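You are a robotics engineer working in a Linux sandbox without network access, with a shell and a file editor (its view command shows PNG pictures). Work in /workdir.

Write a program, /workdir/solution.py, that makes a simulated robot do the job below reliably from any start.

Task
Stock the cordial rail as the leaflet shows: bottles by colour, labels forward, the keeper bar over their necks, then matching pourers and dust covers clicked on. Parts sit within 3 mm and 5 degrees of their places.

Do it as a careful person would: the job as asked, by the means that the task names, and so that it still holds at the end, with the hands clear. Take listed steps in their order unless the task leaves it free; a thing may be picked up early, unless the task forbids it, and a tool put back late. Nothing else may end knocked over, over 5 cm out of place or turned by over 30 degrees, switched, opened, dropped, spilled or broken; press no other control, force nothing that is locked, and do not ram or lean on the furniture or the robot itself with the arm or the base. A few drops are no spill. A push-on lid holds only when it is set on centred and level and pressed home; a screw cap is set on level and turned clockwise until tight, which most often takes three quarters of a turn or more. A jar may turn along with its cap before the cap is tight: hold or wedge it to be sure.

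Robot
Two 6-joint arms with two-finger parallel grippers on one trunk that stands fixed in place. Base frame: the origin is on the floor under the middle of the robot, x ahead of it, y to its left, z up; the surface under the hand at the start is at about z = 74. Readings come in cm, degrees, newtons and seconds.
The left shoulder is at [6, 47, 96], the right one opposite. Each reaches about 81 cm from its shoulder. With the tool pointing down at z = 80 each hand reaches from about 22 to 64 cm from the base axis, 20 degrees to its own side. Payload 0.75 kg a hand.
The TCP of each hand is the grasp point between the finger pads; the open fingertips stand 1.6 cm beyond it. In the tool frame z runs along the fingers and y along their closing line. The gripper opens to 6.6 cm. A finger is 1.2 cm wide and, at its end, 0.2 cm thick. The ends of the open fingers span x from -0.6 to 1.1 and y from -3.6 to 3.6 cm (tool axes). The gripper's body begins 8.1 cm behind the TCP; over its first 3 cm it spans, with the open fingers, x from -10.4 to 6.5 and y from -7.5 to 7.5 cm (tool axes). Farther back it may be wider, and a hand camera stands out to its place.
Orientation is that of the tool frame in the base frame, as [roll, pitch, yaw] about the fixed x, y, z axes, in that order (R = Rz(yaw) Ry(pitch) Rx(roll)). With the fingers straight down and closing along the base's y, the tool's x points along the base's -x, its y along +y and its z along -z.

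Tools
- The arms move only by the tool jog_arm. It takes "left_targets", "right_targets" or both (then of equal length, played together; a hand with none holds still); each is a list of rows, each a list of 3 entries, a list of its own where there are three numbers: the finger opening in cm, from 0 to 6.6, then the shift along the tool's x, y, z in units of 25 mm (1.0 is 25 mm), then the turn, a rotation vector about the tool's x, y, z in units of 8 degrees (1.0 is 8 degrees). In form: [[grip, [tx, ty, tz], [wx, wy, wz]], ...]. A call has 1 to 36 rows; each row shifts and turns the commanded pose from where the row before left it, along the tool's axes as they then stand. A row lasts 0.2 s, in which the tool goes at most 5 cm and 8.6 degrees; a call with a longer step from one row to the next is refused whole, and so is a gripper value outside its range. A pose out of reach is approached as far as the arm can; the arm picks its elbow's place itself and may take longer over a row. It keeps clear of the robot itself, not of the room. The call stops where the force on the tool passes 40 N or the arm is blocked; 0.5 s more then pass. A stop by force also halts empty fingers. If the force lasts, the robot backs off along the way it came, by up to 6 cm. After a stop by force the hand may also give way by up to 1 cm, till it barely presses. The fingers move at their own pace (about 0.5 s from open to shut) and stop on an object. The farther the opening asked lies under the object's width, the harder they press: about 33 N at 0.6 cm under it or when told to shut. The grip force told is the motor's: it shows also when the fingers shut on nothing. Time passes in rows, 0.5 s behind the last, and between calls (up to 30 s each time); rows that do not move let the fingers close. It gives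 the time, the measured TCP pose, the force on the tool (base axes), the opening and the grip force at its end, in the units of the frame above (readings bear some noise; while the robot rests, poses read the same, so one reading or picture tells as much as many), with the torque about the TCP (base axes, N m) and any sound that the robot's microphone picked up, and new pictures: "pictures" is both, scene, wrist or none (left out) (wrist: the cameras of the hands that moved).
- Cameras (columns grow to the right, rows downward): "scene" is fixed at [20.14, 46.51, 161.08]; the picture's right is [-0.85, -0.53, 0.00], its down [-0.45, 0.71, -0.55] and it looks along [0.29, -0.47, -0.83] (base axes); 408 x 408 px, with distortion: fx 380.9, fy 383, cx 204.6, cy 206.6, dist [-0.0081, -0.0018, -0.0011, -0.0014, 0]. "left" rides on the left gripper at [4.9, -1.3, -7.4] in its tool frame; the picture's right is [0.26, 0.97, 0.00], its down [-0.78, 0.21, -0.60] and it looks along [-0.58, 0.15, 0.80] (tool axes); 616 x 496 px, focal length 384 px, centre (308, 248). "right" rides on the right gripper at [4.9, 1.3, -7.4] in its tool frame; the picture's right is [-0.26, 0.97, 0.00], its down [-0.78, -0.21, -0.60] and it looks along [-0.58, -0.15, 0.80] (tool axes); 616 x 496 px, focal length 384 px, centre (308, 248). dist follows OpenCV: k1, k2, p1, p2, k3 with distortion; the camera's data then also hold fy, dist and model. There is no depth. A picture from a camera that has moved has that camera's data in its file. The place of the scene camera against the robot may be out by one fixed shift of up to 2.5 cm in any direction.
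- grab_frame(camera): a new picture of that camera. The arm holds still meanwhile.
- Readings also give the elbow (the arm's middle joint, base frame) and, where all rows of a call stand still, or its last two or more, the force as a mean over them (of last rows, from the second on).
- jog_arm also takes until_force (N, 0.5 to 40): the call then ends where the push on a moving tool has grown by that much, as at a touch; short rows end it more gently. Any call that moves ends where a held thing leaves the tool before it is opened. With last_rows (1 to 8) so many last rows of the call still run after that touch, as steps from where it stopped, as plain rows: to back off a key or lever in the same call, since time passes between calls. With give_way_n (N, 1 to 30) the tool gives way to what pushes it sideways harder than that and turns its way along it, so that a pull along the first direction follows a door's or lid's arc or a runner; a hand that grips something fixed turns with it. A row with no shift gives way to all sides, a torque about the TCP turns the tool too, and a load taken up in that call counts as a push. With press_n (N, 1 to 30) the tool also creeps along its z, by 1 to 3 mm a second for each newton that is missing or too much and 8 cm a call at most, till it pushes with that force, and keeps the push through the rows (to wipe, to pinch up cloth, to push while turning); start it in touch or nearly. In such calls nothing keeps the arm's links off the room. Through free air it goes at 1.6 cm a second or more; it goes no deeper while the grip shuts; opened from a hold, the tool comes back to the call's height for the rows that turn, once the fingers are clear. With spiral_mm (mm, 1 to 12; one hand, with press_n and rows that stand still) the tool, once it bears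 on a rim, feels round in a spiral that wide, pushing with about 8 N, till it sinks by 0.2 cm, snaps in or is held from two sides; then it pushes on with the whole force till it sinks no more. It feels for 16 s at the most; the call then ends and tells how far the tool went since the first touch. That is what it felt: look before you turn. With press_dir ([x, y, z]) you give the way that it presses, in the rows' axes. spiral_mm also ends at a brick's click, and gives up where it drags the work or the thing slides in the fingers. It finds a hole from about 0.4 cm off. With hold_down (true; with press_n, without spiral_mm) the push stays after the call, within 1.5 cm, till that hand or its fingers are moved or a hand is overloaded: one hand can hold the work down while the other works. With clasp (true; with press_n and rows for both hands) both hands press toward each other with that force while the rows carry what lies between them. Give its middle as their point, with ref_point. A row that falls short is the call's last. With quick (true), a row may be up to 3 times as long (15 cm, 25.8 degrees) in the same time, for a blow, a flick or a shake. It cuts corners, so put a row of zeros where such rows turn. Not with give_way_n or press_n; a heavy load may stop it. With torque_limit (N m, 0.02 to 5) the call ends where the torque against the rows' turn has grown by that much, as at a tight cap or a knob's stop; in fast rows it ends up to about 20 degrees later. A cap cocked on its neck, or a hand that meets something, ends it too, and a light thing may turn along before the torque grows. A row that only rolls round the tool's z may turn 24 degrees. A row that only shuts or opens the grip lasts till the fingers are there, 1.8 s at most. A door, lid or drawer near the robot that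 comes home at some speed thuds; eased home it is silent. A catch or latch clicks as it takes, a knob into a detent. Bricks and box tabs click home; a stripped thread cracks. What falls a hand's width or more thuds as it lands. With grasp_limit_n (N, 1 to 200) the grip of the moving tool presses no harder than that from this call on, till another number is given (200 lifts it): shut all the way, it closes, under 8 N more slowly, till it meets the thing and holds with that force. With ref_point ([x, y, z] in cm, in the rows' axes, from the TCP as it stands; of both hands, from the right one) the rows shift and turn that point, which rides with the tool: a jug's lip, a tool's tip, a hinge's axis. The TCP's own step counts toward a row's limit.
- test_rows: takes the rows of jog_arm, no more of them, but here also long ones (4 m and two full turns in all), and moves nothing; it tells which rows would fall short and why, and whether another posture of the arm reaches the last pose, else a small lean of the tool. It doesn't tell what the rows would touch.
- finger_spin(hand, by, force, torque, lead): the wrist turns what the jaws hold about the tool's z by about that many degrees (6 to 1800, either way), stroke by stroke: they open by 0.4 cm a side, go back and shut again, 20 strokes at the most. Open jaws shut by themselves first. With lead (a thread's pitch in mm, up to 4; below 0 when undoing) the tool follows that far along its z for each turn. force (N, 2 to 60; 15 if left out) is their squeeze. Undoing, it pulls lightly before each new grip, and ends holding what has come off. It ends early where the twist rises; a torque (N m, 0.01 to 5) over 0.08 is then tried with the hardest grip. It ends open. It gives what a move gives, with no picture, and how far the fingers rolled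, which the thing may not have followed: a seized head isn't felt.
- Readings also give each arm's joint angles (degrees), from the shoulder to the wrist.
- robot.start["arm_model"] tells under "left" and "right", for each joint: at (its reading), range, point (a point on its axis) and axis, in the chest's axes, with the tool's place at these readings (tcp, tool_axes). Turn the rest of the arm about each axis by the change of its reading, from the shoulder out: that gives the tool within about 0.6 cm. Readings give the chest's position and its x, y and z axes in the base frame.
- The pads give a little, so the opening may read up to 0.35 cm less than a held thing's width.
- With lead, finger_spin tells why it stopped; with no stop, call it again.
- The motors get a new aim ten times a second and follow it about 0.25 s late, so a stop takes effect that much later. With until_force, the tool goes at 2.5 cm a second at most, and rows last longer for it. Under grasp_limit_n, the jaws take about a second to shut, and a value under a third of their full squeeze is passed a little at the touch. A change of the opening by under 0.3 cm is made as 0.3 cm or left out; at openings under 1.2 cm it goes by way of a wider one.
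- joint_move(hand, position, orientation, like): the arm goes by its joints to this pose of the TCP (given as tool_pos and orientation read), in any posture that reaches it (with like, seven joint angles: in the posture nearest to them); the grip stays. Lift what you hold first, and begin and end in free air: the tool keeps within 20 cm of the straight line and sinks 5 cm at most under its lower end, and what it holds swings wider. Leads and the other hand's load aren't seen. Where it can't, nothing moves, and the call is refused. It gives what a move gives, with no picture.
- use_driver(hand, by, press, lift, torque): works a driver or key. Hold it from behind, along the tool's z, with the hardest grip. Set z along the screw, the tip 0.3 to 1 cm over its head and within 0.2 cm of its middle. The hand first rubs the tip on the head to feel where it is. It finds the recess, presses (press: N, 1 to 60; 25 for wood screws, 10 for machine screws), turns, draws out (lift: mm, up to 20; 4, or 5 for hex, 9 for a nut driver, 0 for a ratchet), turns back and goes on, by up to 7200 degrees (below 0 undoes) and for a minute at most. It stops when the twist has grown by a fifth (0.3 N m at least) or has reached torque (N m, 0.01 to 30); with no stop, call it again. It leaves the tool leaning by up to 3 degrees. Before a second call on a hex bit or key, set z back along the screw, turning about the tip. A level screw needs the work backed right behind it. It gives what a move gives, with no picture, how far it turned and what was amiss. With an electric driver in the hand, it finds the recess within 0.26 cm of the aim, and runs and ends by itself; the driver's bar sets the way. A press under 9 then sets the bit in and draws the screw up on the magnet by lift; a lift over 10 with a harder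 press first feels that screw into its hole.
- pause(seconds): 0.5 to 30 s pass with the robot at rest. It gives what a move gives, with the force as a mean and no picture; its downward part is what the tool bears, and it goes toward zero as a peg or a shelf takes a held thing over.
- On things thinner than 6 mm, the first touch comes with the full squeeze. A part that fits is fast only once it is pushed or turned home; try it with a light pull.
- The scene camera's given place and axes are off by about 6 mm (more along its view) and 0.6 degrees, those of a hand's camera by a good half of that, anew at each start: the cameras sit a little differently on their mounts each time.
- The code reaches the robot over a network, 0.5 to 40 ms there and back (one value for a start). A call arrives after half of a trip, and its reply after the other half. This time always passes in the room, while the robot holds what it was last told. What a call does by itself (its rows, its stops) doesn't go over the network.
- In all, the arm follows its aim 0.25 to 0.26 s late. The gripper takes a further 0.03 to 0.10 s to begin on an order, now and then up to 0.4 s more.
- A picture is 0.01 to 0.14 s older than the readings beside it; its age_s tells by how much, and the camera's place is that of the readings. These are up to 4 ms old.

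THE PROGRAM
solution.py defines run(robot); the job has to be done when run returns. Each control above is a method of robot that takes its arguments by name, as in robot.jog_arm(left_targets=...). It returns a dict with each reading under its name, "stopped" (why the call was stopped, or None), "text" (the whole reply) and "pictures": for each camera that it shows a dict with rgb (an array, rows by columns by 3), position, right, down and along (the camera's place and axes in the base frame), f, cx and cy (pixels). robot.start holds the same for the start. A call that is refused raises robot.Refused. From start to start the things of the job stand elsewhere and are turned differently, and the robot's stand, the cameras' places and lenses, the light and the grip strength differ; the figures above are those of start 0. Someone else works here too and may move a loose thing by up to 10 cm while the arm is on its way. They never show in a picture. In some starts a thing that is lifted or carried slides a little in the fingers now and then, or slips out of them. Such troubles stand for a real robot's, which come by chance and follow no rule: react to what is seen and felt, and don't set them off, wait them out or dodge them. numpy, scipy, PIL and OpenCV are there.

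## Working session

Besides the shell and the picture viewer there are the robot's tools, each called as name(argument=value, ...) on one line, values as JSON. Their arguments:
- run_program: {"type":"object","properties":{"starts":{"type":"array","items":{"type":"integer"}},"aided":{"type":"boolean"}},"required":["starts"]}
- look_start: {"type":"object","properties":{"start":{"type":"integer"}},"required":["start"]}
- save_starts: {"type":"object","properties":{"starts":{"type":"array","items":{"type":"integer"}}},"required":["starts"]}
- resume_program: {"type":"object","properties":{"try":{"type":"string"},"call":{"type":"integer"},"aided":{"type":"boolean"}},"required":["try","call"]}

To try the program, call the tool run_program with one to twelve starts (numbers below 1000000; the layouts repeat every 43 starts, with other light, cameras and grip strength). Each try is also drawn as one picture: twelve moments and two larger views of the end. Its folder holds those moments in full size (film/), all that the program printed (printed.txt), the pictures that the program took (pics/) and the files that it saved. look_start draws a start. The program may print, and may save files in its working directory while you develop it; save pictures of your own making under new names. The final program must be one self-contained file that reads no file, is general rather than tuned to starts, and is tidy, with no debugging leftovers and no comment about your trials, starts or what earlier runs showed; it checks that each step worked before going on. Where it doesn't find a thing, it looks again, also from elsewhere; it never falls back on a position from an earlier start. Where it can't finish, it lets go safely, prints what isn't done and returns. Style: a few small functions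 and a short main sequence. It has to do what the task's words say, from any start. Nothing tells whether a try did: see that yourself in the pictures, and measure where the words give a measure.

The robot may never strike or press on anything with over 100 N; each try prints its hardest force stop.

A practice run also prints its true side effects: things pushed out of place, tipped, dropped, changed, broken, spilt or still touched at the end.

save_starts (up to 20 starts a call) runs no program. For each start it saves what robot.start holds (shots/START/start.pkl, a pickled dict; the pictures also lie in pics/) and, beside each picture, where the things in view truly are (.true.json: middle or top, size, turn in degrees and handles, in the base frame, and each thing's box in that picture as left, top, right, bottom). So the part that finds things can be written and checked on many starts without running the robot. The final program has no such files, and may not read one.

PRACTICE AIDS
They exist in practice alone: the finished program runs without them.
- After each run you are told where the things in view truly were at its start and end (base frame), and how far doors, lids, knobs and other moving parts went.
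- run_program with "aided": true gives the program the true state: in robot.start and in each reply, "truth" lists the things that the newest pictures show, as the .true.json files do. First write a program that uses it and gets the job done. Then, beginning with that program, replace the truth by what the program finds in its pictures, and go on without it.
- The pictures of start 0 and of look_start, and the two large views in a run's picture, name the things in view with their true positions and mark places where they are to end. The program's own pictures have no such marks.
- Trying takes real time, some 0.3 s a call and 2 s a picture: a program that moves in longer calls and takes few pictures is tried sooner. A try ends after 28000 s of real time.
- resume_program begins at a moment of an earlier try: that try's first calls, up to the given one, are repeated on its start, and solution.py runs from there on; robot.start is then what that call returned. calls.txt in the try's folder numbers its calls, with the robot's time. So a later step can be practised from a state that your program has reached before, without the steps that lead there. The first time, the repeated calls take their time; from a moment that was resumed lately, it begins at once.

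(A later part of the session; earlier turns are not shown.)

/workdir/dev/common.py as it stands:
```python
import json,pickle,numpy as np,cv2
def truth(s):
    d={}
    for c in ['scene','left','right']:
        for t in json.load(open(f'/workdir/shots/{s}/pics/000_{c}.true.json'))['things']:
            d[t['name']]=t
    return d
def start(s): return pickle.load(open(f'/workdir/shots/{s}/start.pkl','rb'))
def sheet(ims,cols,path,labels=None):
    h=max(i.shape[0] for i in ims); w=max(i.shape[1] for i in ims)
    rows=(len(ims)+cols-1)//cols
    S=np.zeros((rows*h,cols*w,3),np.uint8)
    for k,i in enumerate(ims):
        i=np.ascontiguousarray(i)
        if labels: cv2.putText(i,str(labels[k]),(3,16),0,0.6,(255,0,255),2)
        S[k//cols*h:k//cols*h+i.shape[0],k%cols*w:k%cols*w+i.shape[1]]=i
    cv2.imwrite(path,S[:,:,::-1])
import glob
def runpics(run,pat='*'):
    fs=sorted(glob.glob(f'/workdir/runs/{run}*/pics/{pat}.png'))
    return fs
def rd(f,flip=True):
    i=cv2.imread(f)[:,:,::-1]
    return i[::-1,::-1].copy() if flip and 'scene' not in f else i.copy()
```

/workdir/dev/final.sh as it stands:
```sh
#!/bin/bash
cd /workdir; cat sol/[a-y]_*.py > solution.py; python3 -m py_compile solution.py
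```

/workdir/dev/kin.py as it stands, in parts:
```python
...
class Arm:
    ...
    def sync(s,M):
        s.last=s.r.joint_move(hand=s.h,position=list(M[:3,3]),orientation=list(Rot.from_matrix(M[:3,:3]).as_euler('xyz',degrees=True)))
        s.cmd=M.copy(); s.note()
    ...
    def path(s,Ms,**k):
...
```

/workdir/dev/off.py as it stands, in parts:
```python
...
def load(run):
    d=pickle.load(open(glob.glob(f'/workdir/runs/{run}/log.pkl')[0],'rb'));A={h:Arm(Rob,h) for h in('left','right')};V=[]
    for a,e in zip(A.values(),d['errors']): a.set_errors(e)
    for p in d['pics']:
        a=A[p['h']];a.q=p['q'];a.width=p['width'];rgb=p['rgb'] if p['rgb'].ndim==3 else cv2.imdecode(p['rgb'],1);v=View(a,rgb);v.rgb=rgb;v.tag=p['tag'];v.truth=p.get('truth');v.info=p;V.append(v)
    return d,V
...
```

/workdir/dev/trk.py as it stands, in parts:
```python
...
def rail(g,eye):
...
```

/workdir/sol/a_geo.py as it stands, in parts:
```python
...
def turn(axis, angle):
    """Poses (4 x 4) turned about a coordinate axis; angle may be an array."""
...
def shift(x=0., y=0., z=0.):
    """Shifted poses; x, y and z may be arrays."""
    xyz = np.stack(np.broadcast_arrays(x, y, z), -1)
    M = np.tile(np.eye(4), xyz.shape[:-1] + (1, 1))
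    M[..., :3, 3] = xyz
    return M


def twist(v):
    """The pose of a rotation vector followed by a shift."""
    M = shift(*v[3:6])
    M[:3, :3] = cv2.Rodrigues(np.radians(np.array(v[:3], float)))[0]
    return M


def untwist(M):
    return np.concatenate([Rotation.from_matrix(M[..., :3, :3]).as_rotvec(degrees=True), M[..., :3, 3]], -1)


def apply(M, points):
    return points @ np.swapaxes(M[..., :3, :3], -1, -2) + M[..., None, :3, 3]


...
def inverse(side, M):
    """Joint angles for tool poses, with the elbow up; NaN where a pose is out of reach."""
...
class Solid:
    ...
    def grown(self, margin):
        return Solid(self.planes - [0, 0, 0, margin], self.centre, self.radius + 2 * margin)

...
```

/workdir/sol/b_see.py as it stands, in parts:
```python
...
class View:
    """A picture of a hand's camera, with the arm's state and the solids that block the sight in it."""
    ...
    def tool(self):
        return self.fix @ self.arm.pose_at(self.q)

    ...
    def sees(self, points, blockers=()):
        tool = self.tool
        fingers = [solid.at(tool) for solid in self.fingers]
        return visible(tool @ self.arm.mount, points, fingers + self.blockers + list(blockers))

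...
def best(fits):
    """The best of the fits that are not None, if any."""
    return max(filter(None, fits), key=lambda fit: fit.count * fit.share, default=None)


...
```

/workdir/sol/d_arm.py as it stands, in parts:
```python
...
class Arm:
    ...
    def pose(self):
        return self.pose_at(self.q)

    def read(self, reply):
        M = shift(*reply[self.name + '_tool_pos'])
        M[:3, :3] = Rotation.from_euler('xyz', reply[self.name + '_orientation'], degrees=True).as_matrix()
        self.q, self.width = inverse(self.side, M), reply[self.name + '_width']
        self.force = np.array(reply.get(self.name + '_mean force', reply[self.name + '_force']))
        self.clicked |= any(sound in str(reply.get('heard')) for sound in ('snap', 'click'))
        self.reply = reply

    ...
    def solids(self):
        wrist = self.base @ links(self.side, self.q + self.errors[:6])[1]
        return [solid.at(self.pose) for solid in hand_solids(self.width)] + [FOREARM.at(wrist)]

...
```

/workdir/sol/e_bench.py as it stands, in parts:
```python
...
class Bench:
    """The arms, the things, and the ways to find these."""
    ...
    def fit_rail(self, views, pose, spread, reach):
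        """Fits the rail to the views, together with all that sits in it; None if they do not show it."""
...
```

resume_program(try="044_start101", call=428)

```text
start 101: the program ran to its end; ended at 701 s after 0 calls; force stops 0; side effects: cr keeper is still touched; picture: runs/046_start101/film.png
truly, at the start (base frame, cm): cordial rail middle [49.0, 12.8, 81.1], turned -57.0 degrees; keeper bar middle [44.9, -10.5, 76.2], turned -2.0 degrees; apple cordial bottle middle [41.2, 45.5, 81.8], turned -97.0 degrees; cherry cordial bottle middle [49.1, 36.1, 81.8], turned -97.0 degrees; lemon cordial bottle middle [50.1, 44.4, 81.8], turned -97.0 degrees; blueberry cordial bottle middle [40.1, 37.2, 81.8], turned -97.0 degrees; green pourer middle [47.7, -17.1, 78.3], turned -92.0 degrees; green dust cover middle [31.2, -21.9, 75.5], turned -69.0 degrees; red pourer middle [35.7, -16.8, 78.3], turned -92.0 degrees; red dust cover middle [57.1, -24.7, 75.5], turned -11.0 degrees; yellow pourer middle [70.1, -15.2, 75.3], turned 17.0 degrees; yellow dust cover middle [37.5, -22.2, 75.5], turned 55.0 degrees; blue pourer middle [41.7, -16.9, 78.3], turned -92.0 degrees; blue dust cover middle [45.2, -23.6, 75.5], turned -46.0 degrees; pourer board middle [44.7, -17.0, 75.4], turned -92.0 degrees; bottle board middle [45.1, 40.8, 74.6], turned -97.0 degrees
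truly, at the end (base frame, cm): cordial rail middle [49.0, 12.8, 81.1], turned -57.0 degrees; keeper bar middle [50.4, 14.1, 91.0], turned 126.0 degrees; apple cordial bottle middle [43.9, 20.5, 81.8], turned -60.0 degrees; cherry cordial bottle middle [47.3, 15.2, 81.8], turned -57.0 degrees; lemon cordial bottle middle [50.6, 10.1, 81.8], turned -56.0 degrees; blueberry cordial bottle middle [53.9, 4.9, 81.8], turned -55.0 degrees; green pourer middle [47.7, -17.1, 78.3], turned -92.0 degrees; green dust cover middle [31.4, -21.8, 75.5], turned 12.0 degrees; red pourer middle [35.7, -16.8, 78.3], turned -92.0 degrees; red dust cover middle [57.1, -24.4, 75.5], turned 70.0 degrees; yellow pourer middle [70.1, -15.2, 75.3], turned 17.0 degrees; yellow dust cover middle [37.5, -22.2, 75.5], turned 68.0 degrees; blue pourer middle [41.7, -16.9, 78.3], turned -92.0 degrees; blue dust cover middle [45.4, -23.4, 75.5], turned 35.0 degrees; bottle board middle [45.1, 40.8, 74.6], turned -97.0 degrees; sugar tin middle [53.5, -46.0, 74.9], turned -90.0 degrees
```

resume_program(try="044_start101", call=549)

```text
start 101: the program ran to its end; ended at 881 s after 0 calls; force stops 0; side effects: cr apple pourer is still touched; picture: runs/047_start101/film.png
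truly, at the start (base frame, cm): cordial rail middle [49.0, 12.8, 81.1], turned -57.0 degrees; keeper bar middle [44.9, -10.5, 76.2], turned -2.0 degrees; apple cordial bottle middle [41.2, 45.5, 81.8], turned -97.0 degrees; cherry cordial bottle middle [49.1, 36.1, 81.8], turned -97.0 degrees; lemon cordial bottle middle [50.1, 44.4, 81.8], turned -97.0 degrees; blueberry cordial bottle middle [40.1, 37.2, 81.8], turned -97.0 degrees; green pourer middle [47.7, -17.1, 78.3], turned -92.0 degrees; green dust cover middle [31.2, -21.9, 75.5], turned -69.0 degrees; red pourer middle [35.7, -16.8, 78.3], turned -92.0 degrees; red dust cover middle [57.1, -24.7, 75.5], turned -11.0 degrees; yellow pourer middle [70.1, -15.2, 75.3], turned 17.0 degrees; yellow dust cover middle [37.5, -22.2, 75.5], turned 55.0 degrees; blue pourer middle [41.7, -16.9, 78.3], turned -92.0 degrees; blue dust cover middle [45.2, -23.6, 75.5], turned -46.0 degrees; pourer board middle [44.7, -17.0, 75.4], turned -92.0 degrees; bottle board middle [45.1, 40.8, 74.6], turned -97.0 degrees
truly, at the end (base frame, cm): cordial rail middle [49.0, 12.8, 81.1], turned -57.0 degrees; keeper bar middle [49.9, 12.5, 89.0], turned 126.0 degrees; apple cordial bottle middle [43.9, 20.5, 81.8], turned -60.0 degrees; cherry cordial bottle middle [47.3, 15.2, 81.8], turned -57.0 degrees; lemon cordial bottle middle [50.6, 10.1, 81.8], turned -56.0 degrees; blueberry cordial bottle middle [54.0, 4.9, 81.8], turned -56.0 degrees; green pourer middle [38.6, -1.9, 109.5], turned -60.0 degrees; green dust cover middle [31.4, -21.8, 75.5], turned 12.0 degrees; red pourer middle [35.7, -16.8, 78.3], turned -92.0 degrees; red dust cover middle [57.1, -24.4, 75.5], turned 70.0 degrees; yellow pourer middle [70.1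, -15.2, 75.3], turned 17.0 degrees; yellow dust cover middle [37.4, -22.2, 75.5], turned 72.0 degrees; blue pourer middle [41.7, -17.0, 78.3], turned -92.0 degrees; blue dust cover middle [45.4, -23.4, 75.5], turned 35.0 degrees; pourer board middle [44.6, -17.0, 75.4], turned -92.0 degrees
```

```bash
cd /workdir && sed -n 385,552p runs/044_start101/calls.txt | awk '{printf "%s:%s%s ",$1,$2,($4=="grab_frame"?"*":"")}'; echo; cat > dev/sheet.py <<'E'
"""sheet.py run from to : the pictures of the grab_frame calls between two calls"""
import sys,glob,os
from PIL import Image,ImageDraw
run,a,b=sys.argv[1],int(sys.argv[2]),int(sys.argv[3]);cols=int(sys.argv[4]) if len(sys.argv)>4 else 3
p=glob.glob(f'/workdir/runs/{run}*')[0]
calls=[l.split() for l in open(p+'/calls.txt')]
grabs=[c for c in calls if c[3]=='grab_frame']
fs=sorted((f for f in glob.glob(p+'/pics/*.png') if not os.path.basename(f).startswith('000')),key=lambda f:int(os.path.basename(f).split('_')[0]))
print(len(grabs),len(fs))
fs=fs[len(fs)-len(grabs):]
sel=[(c,f) for c,f in zip(grabs,fs) if a<=int(c[0])<=b]
w,h=(616,496) if cols<4 else (462,372)
im=Image.new('RGB',(w*cols,h*((len(sel)+cols-1)//cols)))
for i,(c,f) in enumerate(sel):
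    x=Image.open(f).convert('RGB').resize((w,h));ImageDraw.Draw(x).text((4,4),f'{c[0]} {c[1]}s {os.path.basename(f)}',fill=(255,0,255));im.paste(x,(w*(i%cols),h*(i//cols)))
im.save('/tmp/a.png');print([ (c[0],os.path.basename(f)) for c,f in sel])
E
python3 dev/sheet.py 044_start101 410 530 4
```

```text
385:645.8 386:645.8* 387:646.9 388:648.0 389:649.0 390:650.1 391:651.5 392:652.8 393:653.5 394:654.3 395:655.1 396:656.0 397:657.2 398:657.2* 399:665.5 400:666.6 401:666.7* 402:668.4 403:672.1 404:672.2* 405:673.2 406:674.4 407:675.3 408:676.5 409:676.5* 410:677.6 411:678.7 412:679.7 413:680.8 414:681.8 415:682.9 416:683.9 417:685.0 418:686.4 419:687.7 420:688.5 421:689.8 422:690.8 423:691.9 424:693.3 425:697.0 426:697.1* 427:699.7 428:700.7 429:701.9 430:703.7 431:707.7 432:707.8* 433:710.8 434:710.8* 435:712.4 436:713.2 437:713.9 438:714.9 439:716.0 440:716.8 441:716.8* 442:722.1 443:723.7 444:724.6 445:725.8 446:730.0 447:730.1* 448:733.7 449:733.7* 450:735.5 451:736.2 452:737.0 453:738.0 454:739.1 455:739.9 456:739.9* 457:746.1 458:747.5 459:748.5 460:749.6 461:753.6 462:753.6* 463:757.0 464:757.0* 465:759.1 466:760.3 467:761.2 468:762.4 469:763.5 470:763.6* 471:766.9 472:766.9* 473:768.7 474:769.8 475:770.8 476:772.0 477:772.9 478:774.0 479:775.0 480:776.1 481:777.1 482:778.2 483:779.4 484:779.5* 485:782.7 486:782.8* 487:784.5 488:785.6 489:786.6 490:787.8 491:788.5 492:789.3 493:790.0 494:790.8 495:791.5 496:792.3 497:793.0 498:797.2 499:798.0 500:798.7 501:799.5 502:803.8 503:804.6 504:808.8 505:812.9 506:813.7 507:815.2 508:816.0 509:817.1 510:818.5 511:822.8 512:824.1 513:826.9 514:827.0* 515:831.0 516:831.0* 517:833.8 518:837.0 519:837.1* 520:841.1 521:841.1* 522:846.3 523:847.9 524:847.9* 525:848.9 526:850.1 527:851.0 528:852.2 529:852.2* 530:853.3 531:854.4 532:855.4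 533:856.5 534:857.5 535:858.6 536:860.0 537:861.3 538:862.1 539:862.9 540:863.6 541:864.5 542:865.7 543:868.7 544:870.0 545:877.4 546:877.5* 547:878.5 548:879.7 549:880.6 550:881.8 551:881.8* 552:882.9 
161 161
[('426', '469_left.png'), ('432', '475_right.png'), ('434', '477_right.png'), ('441', '485_left.png'), ('447', '491_right.png'), ('449', '493_right.png'), ('456', '500_left.png'), ('462', '507_right.png'), ('464', '509_right.png'), ('470', '515_right.png'), ('472', '517_right.png'), ('484', '529_right.png'), ('486', '531_right.png'), ('514', '560_left.png'), ('516', '562_left.png'), ('519', '565_right.png'), ('521', '568_right.png'), ('524', '571_right.png'), ('529', '576_right.png')]
```

View /tmp/a.png

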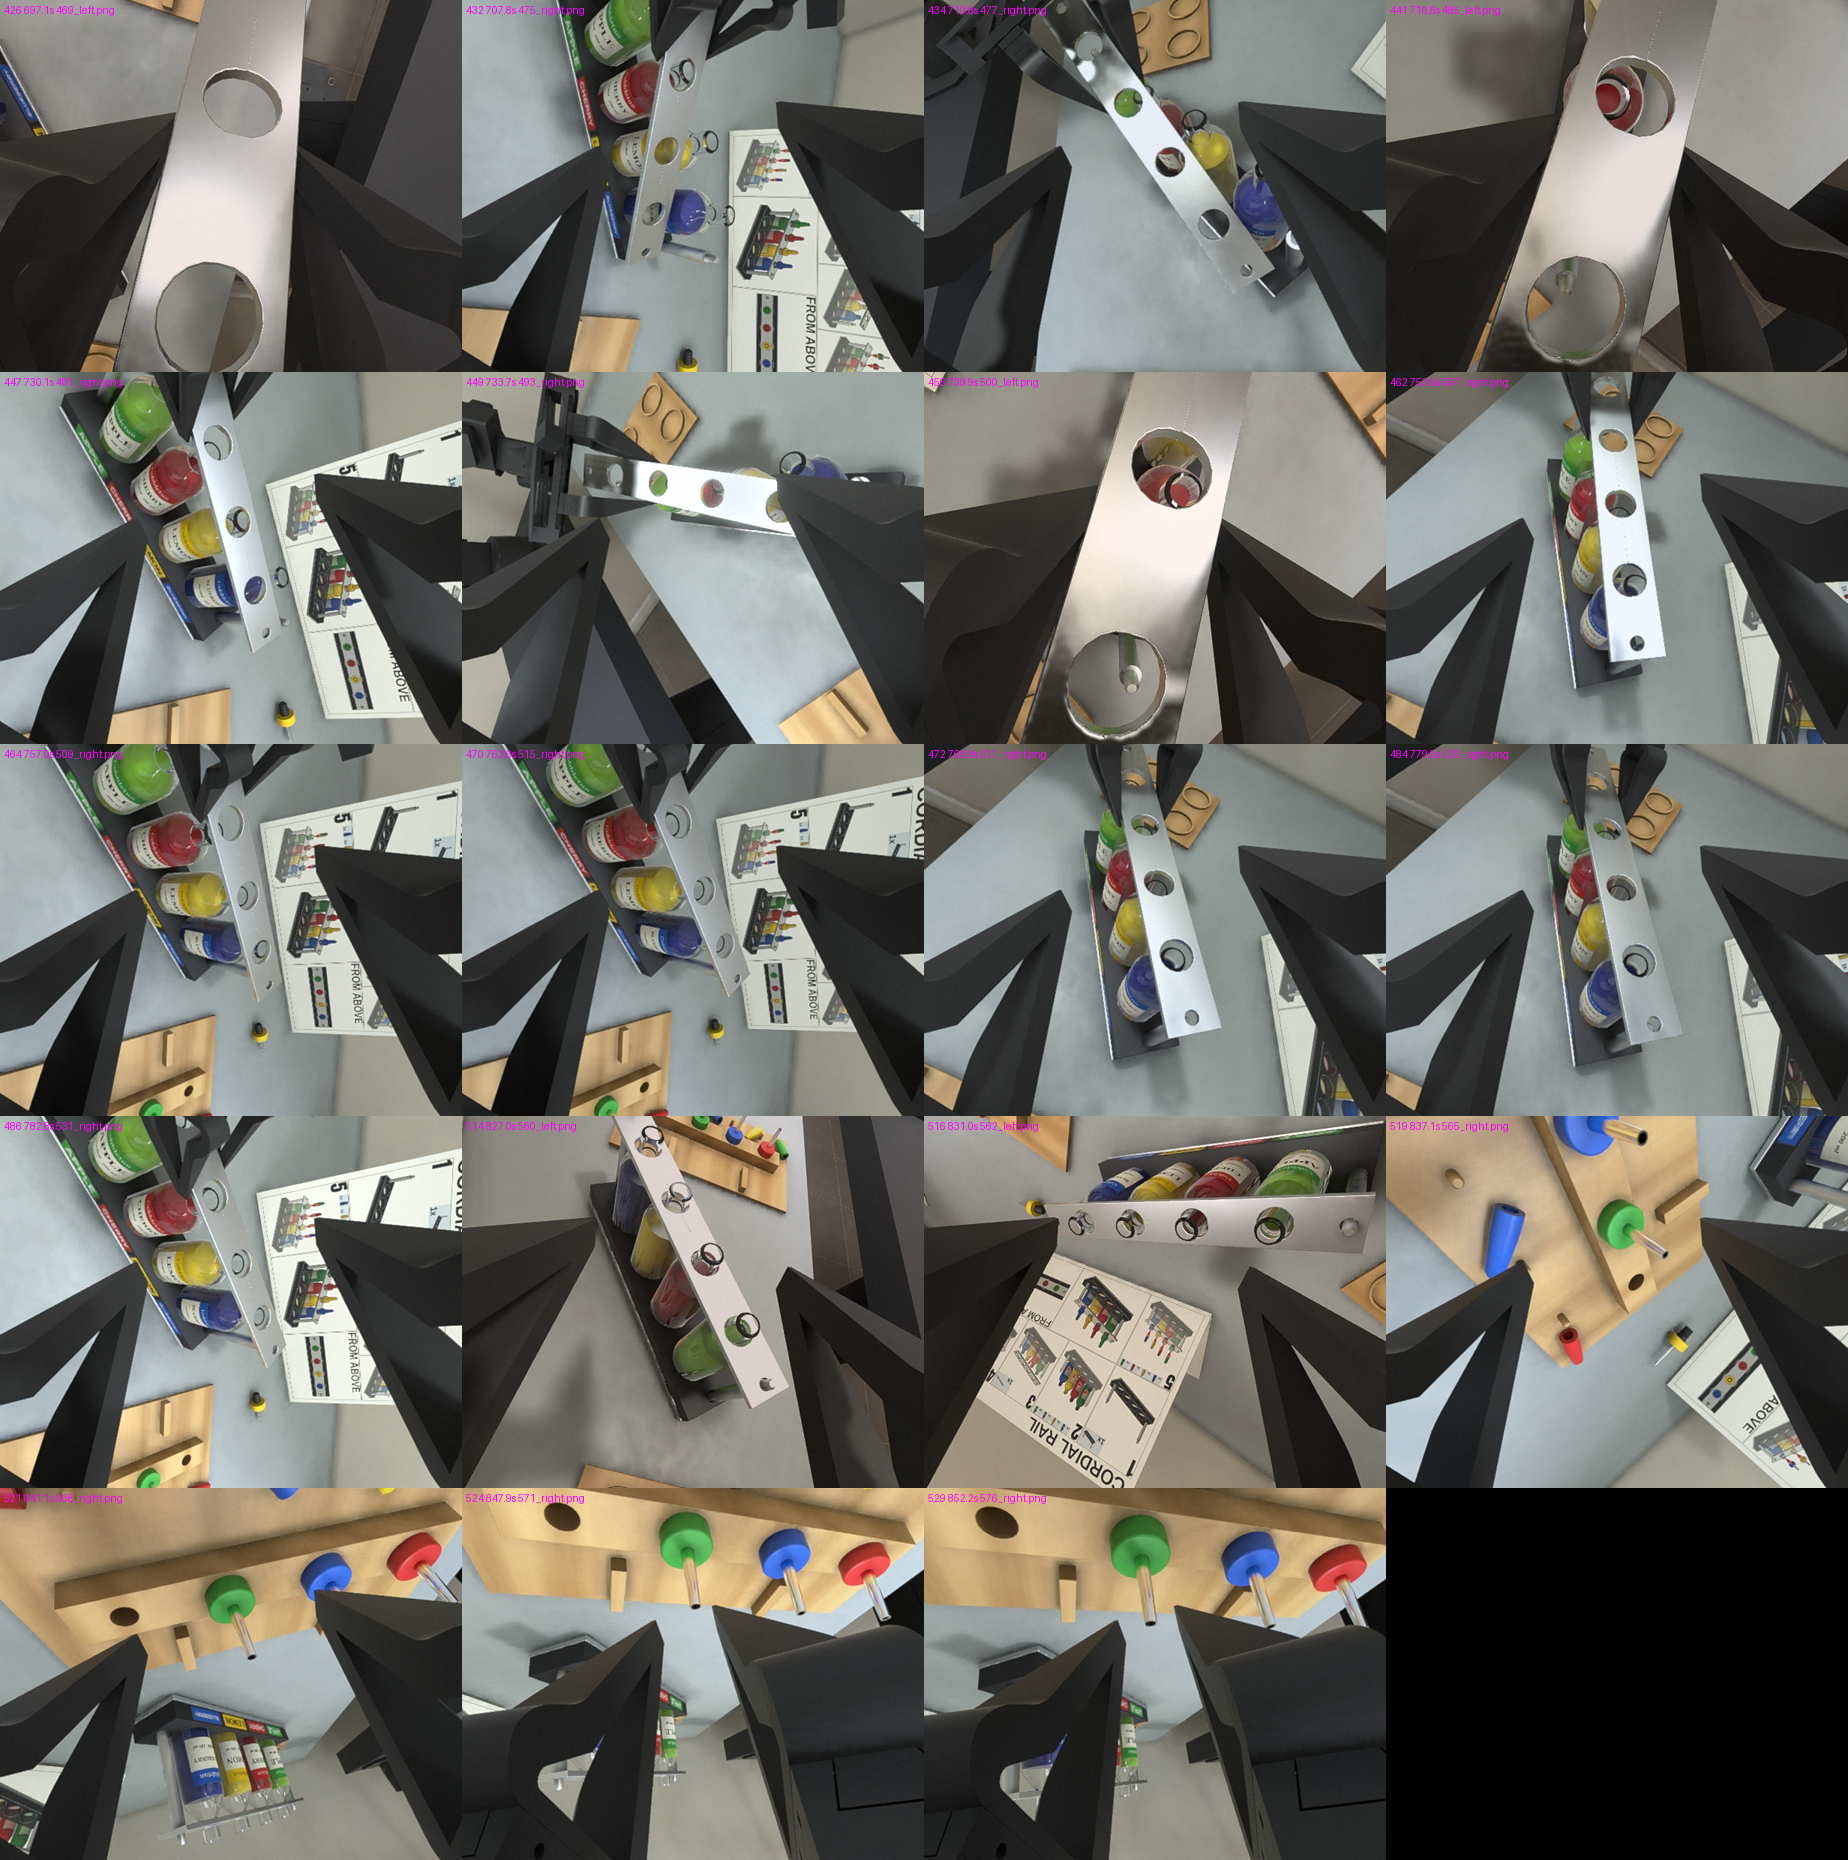

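```bash
cd /workdir && bash dev/final.sh && cat dev/ov.py | head -70; cat sol/a_geo.py | sed -n 1,220p | grep -n "^def \|^class \|^[A-Z_, ]* = "
```

```text
# usage: ov.py run [indices...]  -> /tmp/ov.png with overlays of the believed poses at each picture
exec(open('/workdir/dev/off.py').read())
def setup(b,v):
    p=v.info;v.arm.q=p['q'];v.arm.width=p['width'];o=b.other(v.arm);o.q,o.width=p['other']
    N={t.name:t for t in b.things+list(b.arms)};N[None]=None
    for a in b.arms: a.load=None
    for t in b.things:
        M,c=p['things'][t.name];t.put(M,N[c])
        if c in('left','right'): N[c].load=t
def final(run):
    b,d,V=replay(run);N={t.name:t for t in b.things+list(b.arms)};N[None]=None;b.limits=LIMITS
    for a in b.arms: a.read(d['calls'][-1][2]);a.opening=a.width
    for t in b.things:
        M,c=d['things'][t.name];t.put(M,N[c])
        if c in('left','right'): N[c].load=t
    return b,d,V
if __name__=='__main__':
    idx=[int(i) for i in sys.argv[2:] if i!='raw'];b,d,V=replay(sys.argv[1],lambda i,p:i in idx);ims=[]
    for i in idx:
        v=V[i];setup(b,v);ims.append(overlay(v,[] if 'raw' in sys.argv else [t for t in b.things if t.pose is not None and (inv(v.camera)@t.pose)[2,3]>1]))
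    sheet(ims,min(len(ims),2 if len(ims)<5 else 3),'/tmp/ov.png',[f'{i} {V[i].tag}' for i in idx])
17:UP = np.array([0., 0., 1.])
18:TABLE = 74.
22:class Failed(Exception):
28:def turn(axis, angle):
31:    M = np.tile(np.eye(4), np.shape(a) + (1, 1))
39:def shift(x=0., y=0., z=0.):
42:    M = np.tile(np.eye(4), xyz.shape[:-1] + (1, 1))
47:def twist(v):
49:    M = shift(*v[3:6])
54:def untwist(M):
58:def apply(M, points):
62:def tool_pose(point, heading=0., tilt=0., roll=0.):
67:def levelled(M):
72:def blend(A, B, t):
77:def jacobian(f, x, h=1e-3):
84:UPPER, FORE, HAND = (5.955, 0, 30.), 30., 19.98
85:LOW, HIGH = np.array([-170, -95, 24, -168, 14, -168]), np.array([170, 66, 160, 168, 120, 168])
88:def shoulder(side):
93:def links(side, q):
101:def forward(side, q):
105:def inverse(side, M):
113:    W = turn(1, -q2 - q3) @ turn(2, -q1) @ M
121:class Solid:
148:def hull(points):
156:def grid(xs, ys, zs):
160:def box(xs, ys, zs):
164:def rings(profile, x=0., y=0., n=10):
170:def post(radius, low, high, x=0., y=0.):
174:def clearance(poses, points, solids, least):
189:def skin(xs, ys, zs, pitch):
195:def finger(side, zs, pitch=9.):
202:BODY = [skin([-2.3, 2.3], [-7.3, 7.3], [-10.8, -7.5], 1.7),       # palm
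206:BODY_SOLIDS, FINGER_SOLIDS = [hull(points) for points in BODY], [hull(finger(s, [1.66, -5.5, -8.1])) for s in (-1, 1)]
207:HAND_POINTS = ([(finger(s, np.linspace(1.66, -1.4, 8), .5), s, 0) for s in (-1, 1)] +
212:def hand_solids(opening):
216:def hand_room(tools, opening, solids, least=2.5):
```

```bash
cd /workdir && cat dev/off.py | head -60; cat > dev/hist.py <<'E'
"""hist.py run x y yaw [from to]: label angles of the seated bottles in each picture of an unaided run"""
import sys,glob,os,json
exec(open('/workdir/dev/off.py').read())
from PIL import Image
from multiprocessing import Pool
run=sys.argv[1];X,Y,YAW=map(float,sys.argv[2:5]);A,B=(int(sys.argv[5]),int(sys.argv[6])) if len(sys.argv)>5 else (0,9999)
p=glob.glob(f'/workdir/runs/{run}*')[0]
grabs=[c for c in (l.split() for l in open(p+'/calls.txt')) if c[3]=='grab_frame']
fs=sorted((f for f in glob.glob(p+'/pics/*.png') if not os.path.basename(f).startswith('000')),key=lambda f:int(os.path.basename(f).split('_')[0]))
def one(cf):
    c,f=cf;b=Bench(Rob);j=json.load(open(f[:-3]+'json'));arm=b.left if 'left' in os.path.basename(f) else b.right
    C=shift(*j['position']);C[:3,:3]=Rotation.from_matrix(np.c_[j['right'],j['down'],j['along']]).as_matrix()
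    arm.q=inverse(arm.side,C@inv(arm.mount));arm.width=6.6
    v=View(arm,np.array(Image.open(f).convert('RGB')))
    b.rail.put(shift(X,Y,TABLE)@turn(2,YAW))
    for t in b.bottles: t.put(b.rail.pose@t.seat,b.rail)
    if v.sees(apply(b.rail.pose,b.rail.outline)).mean()<.25: return
    wr=v.tool@shift(z=-HAND)
    fits=[b.fit_rail([v],wr@twist(np.r_[rng.normal(size=3)*2.5*(i>0),rng.normal(size=3)*.5*(i>0)])@inv(wr)@b.rail.pose,[3,3,3,1.5,1.5,1.5],30) for i in range(14)]
    fit=best(fits)
    if not fit or fit.share<.55: return
    fit=b.fit_rail([v],fit.pose,[3,3,3,1.5,1.5,1.5],7) or fit
    v.fix=b.rail.pose@inv(fit.pose);out=f'{c[0]:>5} {c[1]:>7} {os.path.basename(f):16} rail {fit.count:4} {fit.share:.2f}'
    for t in b.bottles:
        bl=[s.grown(.4) for s in b.solids(t)]
        g=Fit([v],t.labelled,t.pose,[.3,.3,8,.3,.3,.2],11,bl);e=(inv(t.pose)@v.camera)[:3,3]*[1,1,0];face=(t.LABEL_ENDS@e).max()/norm(e)
        out+=f' | {t.colour[0]} {untwist(inv(t.pose)@g.pose)[2]:5.1f} d{g.doubt[2]:.1f} f{face:.2f}' if g.doubt[2]<1.2 and g.share>.45 else ' | '+' '*18
    return out
with Pool(8) as P:
    for o in P.imap(one,[cf for cf in zip(grabs,fs) if A<=int(cf[0][0])<=B]):
        if o: print(o,flush=True)
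E
nproc; OMP_NUM_THREADS=1 python3 dev/hist.py 044_start101 49.0 12.8 -57 100 1200
```

```text
import glob,pickle,sys,os
sys.path.insert(0,'/workdir/dev')
for f in sorted(glob.glob('/workdir/sol/[a-y]_*.py')): exec(compile(open(f).read(),f,'exec'))
from common import sheet,truth,start
np.set_printoptions(precision=2,suppress=True,linewidth=200)
class Rob: start=start(0)
def load(run):
    d=pickle.load(open(glob.glob(f'/workdir/runs/{run}/log.pkl')[0],'rb'));A={h:Arm(Rob,h) for h in('left','right')};V=[]
    for a,e in zip(A.values(),d['errors']): a.set_errors(e)
    for p in d['pics']:
        a=A[p['h']];a.q=p['q'];a.width=p['width'];rgb=p['rgb'] if p['rgb'].ndim==3 else cv2.imdecode(p['rgb'],1);v=View(a,rgb);v.rgb=rgb;v.tag=p['tag'];v.truth=p.get('truth');v.info=p;V.append(v)
    return d,V
def gauge(d,V):
    t=V[-1].truth['cordial rail'];M=shift(*t['centre'][:2],74)@turn(2,t['yaw']);R=d['rail']
    if R[:3,0]@M[:3,0]<0: M=M@turn(2,180)
    return shift(*(R[:3,3]-M[:3,3]))
def crop(v,P,half,size,draw=None):
    u=project(inv(v.camera),np.array([P]))[0];h=half*384/norm(v.camera[:3,3]-P);s=size/2/h
    A=np.array([[-s,0,size/2+s*u[0]],[0,-s,size/2+s*u[1]]]);im=cv2.warpAffine(v.rgb,A,(size,size),flags=cv2.INTER_CUBIC)
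    for pts,col in draw or []:
        for p in pts@A[:,:2].T+A[:,2]: cv2.circle(im,(int(p[0]*16),int(p[1]*16)),16,col,-1,cv2.LINE_AA,4)
    return im
def replay(run,want=lambda i,p:True):
    p=glob.glob(f'/workdir/runs/{run}')[0];d=pickle.load(open(p+'/log.pkl','rb'));b=Bench(Rob);V=[]
    for a,e in zip(b.arms,d['errors']): a.set_errors(e)
    files=sorted((f for f in glob.glob(p+'/pics/*.png') if not os.path.basename(f).startswith('000')),key=lambda f:int(os.path.basename(f).split('_')[0]))
    files=files[len(files)-len(d['pics']):]
    for i,(f,p) in enumerate(zip(files,d['pics'])):
        if not want(i,p): V.append(None);continue
        a=getattr(b,p['h']);a.q=p['q'];a.width=p['width'];o=b.other(a);o.q,o.width=p['other'];rgb=cv2.imread(f)[:,:,::-1].copy()
        v=View(a,rgb,o.solids());v.rgb=rgb;v.tag=p['tag'];v.truth=p['truth'];v.info=p;V.append(v)
    return b,d,V
def overlay(v,things,img=None):
    im=(v.rgb if img is None else img).copy()
    for t in things:
        M=inv(v.camera)@t.pose;E=t.edges(inv(M)[:3,3]);E=E[v.sees(apply(t.pose,E[:,:3]))]
        for p in project(M,E[:,:3]): cv2.circle(im,(int(p[0]*16),int(p[1]*16)),12,(255,0,255),-1,cv2.LINE_AA,4)
    return im[::-1,::-1].copy()
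wrap=lambda a:(a+180)%360-180
2
  236   425.1 270_left.png     rail   29 0.72 |                    |                    |                    |                   
  369   604.3 409_left.png     rail  155 0.76 |                    |                    |                    |                   
  373   619.9 414_left.png     rail  188 0.62 | g  -0.6 d0.5 f0.96 | r  -0.5 d0.4 f0.87 |                    |                   
  376   627.4 417_right.png    rail  325 0.70 | g   0.1 d0.9 f0.88 | r   2.3 d0.5 f0.81 | y   1.2 d0.7 f0.70 |                   
  378   631.4 419_right.png    rail  282 0.91 |                    | r   0.8 d1.0 f1.00 | y   0.9 d0.8 f1.00 | b   1.5 d0.7 f0.99
  404   672.2 446_left.png     rail  130 0.81 |                    |                    |                    |                   
  464   757.0 509_right.png    rail  374 0.57 |                    |                    |                    | b   6.1 d0.7 f0.97
  470   763.6 515_right.png    rail  371 0.59 |                    |                    |                    | b   7.4 d0.7 f0.97
  472   766.9 517_right.png    rail  309 0.56 |                    | r  -0.1 d0.7 f0.99 |                    |                   
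  486   782.8 531_right.png    rail  403 0.63 |                    |                    |                    | b   7.2 d0.7 f0.97
  514   827.0 560_left.png     rail  397 0.65 |                    |                    |                    |                   
  516   831.0 562_left.png     rail  413 0.71 |                    |                    | y   0.7 d0.5 f1.00 | b   6.3 d0.6 f0.99
  519   837.1 565_right.png    rail   38 0.72 |                    |                    |                    |                   
  521   841.1 568_right.png    rail  315 0.89 | g  -0.5 d1.2 f1.00 | r   0.2 d1.0 f1.00 | y   1.5 d0.9 f1.00 | b   7.1 d0.8 f0.99
  600   951.1 649_right.png    rail  288 0.78 |                    | r  -0.2 d0.9 f0.97 | y   1.6 d0.8 f0.95 | b   5.9 d0.9 f0.90
  602   954.0 651_right.png    rail  195 0.65 |                    |                    | y   2.4 d0.7 f0.78 |                   
  650  1027.0 700_right.png    rail  151 0.81 |                    |                    |                    |                   
  682  1075.0 733_right.png    rail  105 0.90 |                    |                    |                    | b   6.9 d0.9 f0.96
 1014  1565.8 1072_right.png   rail  150 0.93 | g  -0.5 d1.1 f1.00 | r   0.2 d1.1 f1.00 |                    |                   
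```

```bash
cd /workdir && python3 dev/sheet.py 044_start101 397 450 3
```

```text
161 161
[('398', '440_right.png'), ('401', '443_right.png'), ('404', '446_left.png'), ('409', '451_left.png'), ('426', '469_left.png'), ('432', '475_right.png'), ('434', '477_right.png'), ('441', '485_left.png'), ('447', '491_right.png'), ('449', '493_right.png')]
```

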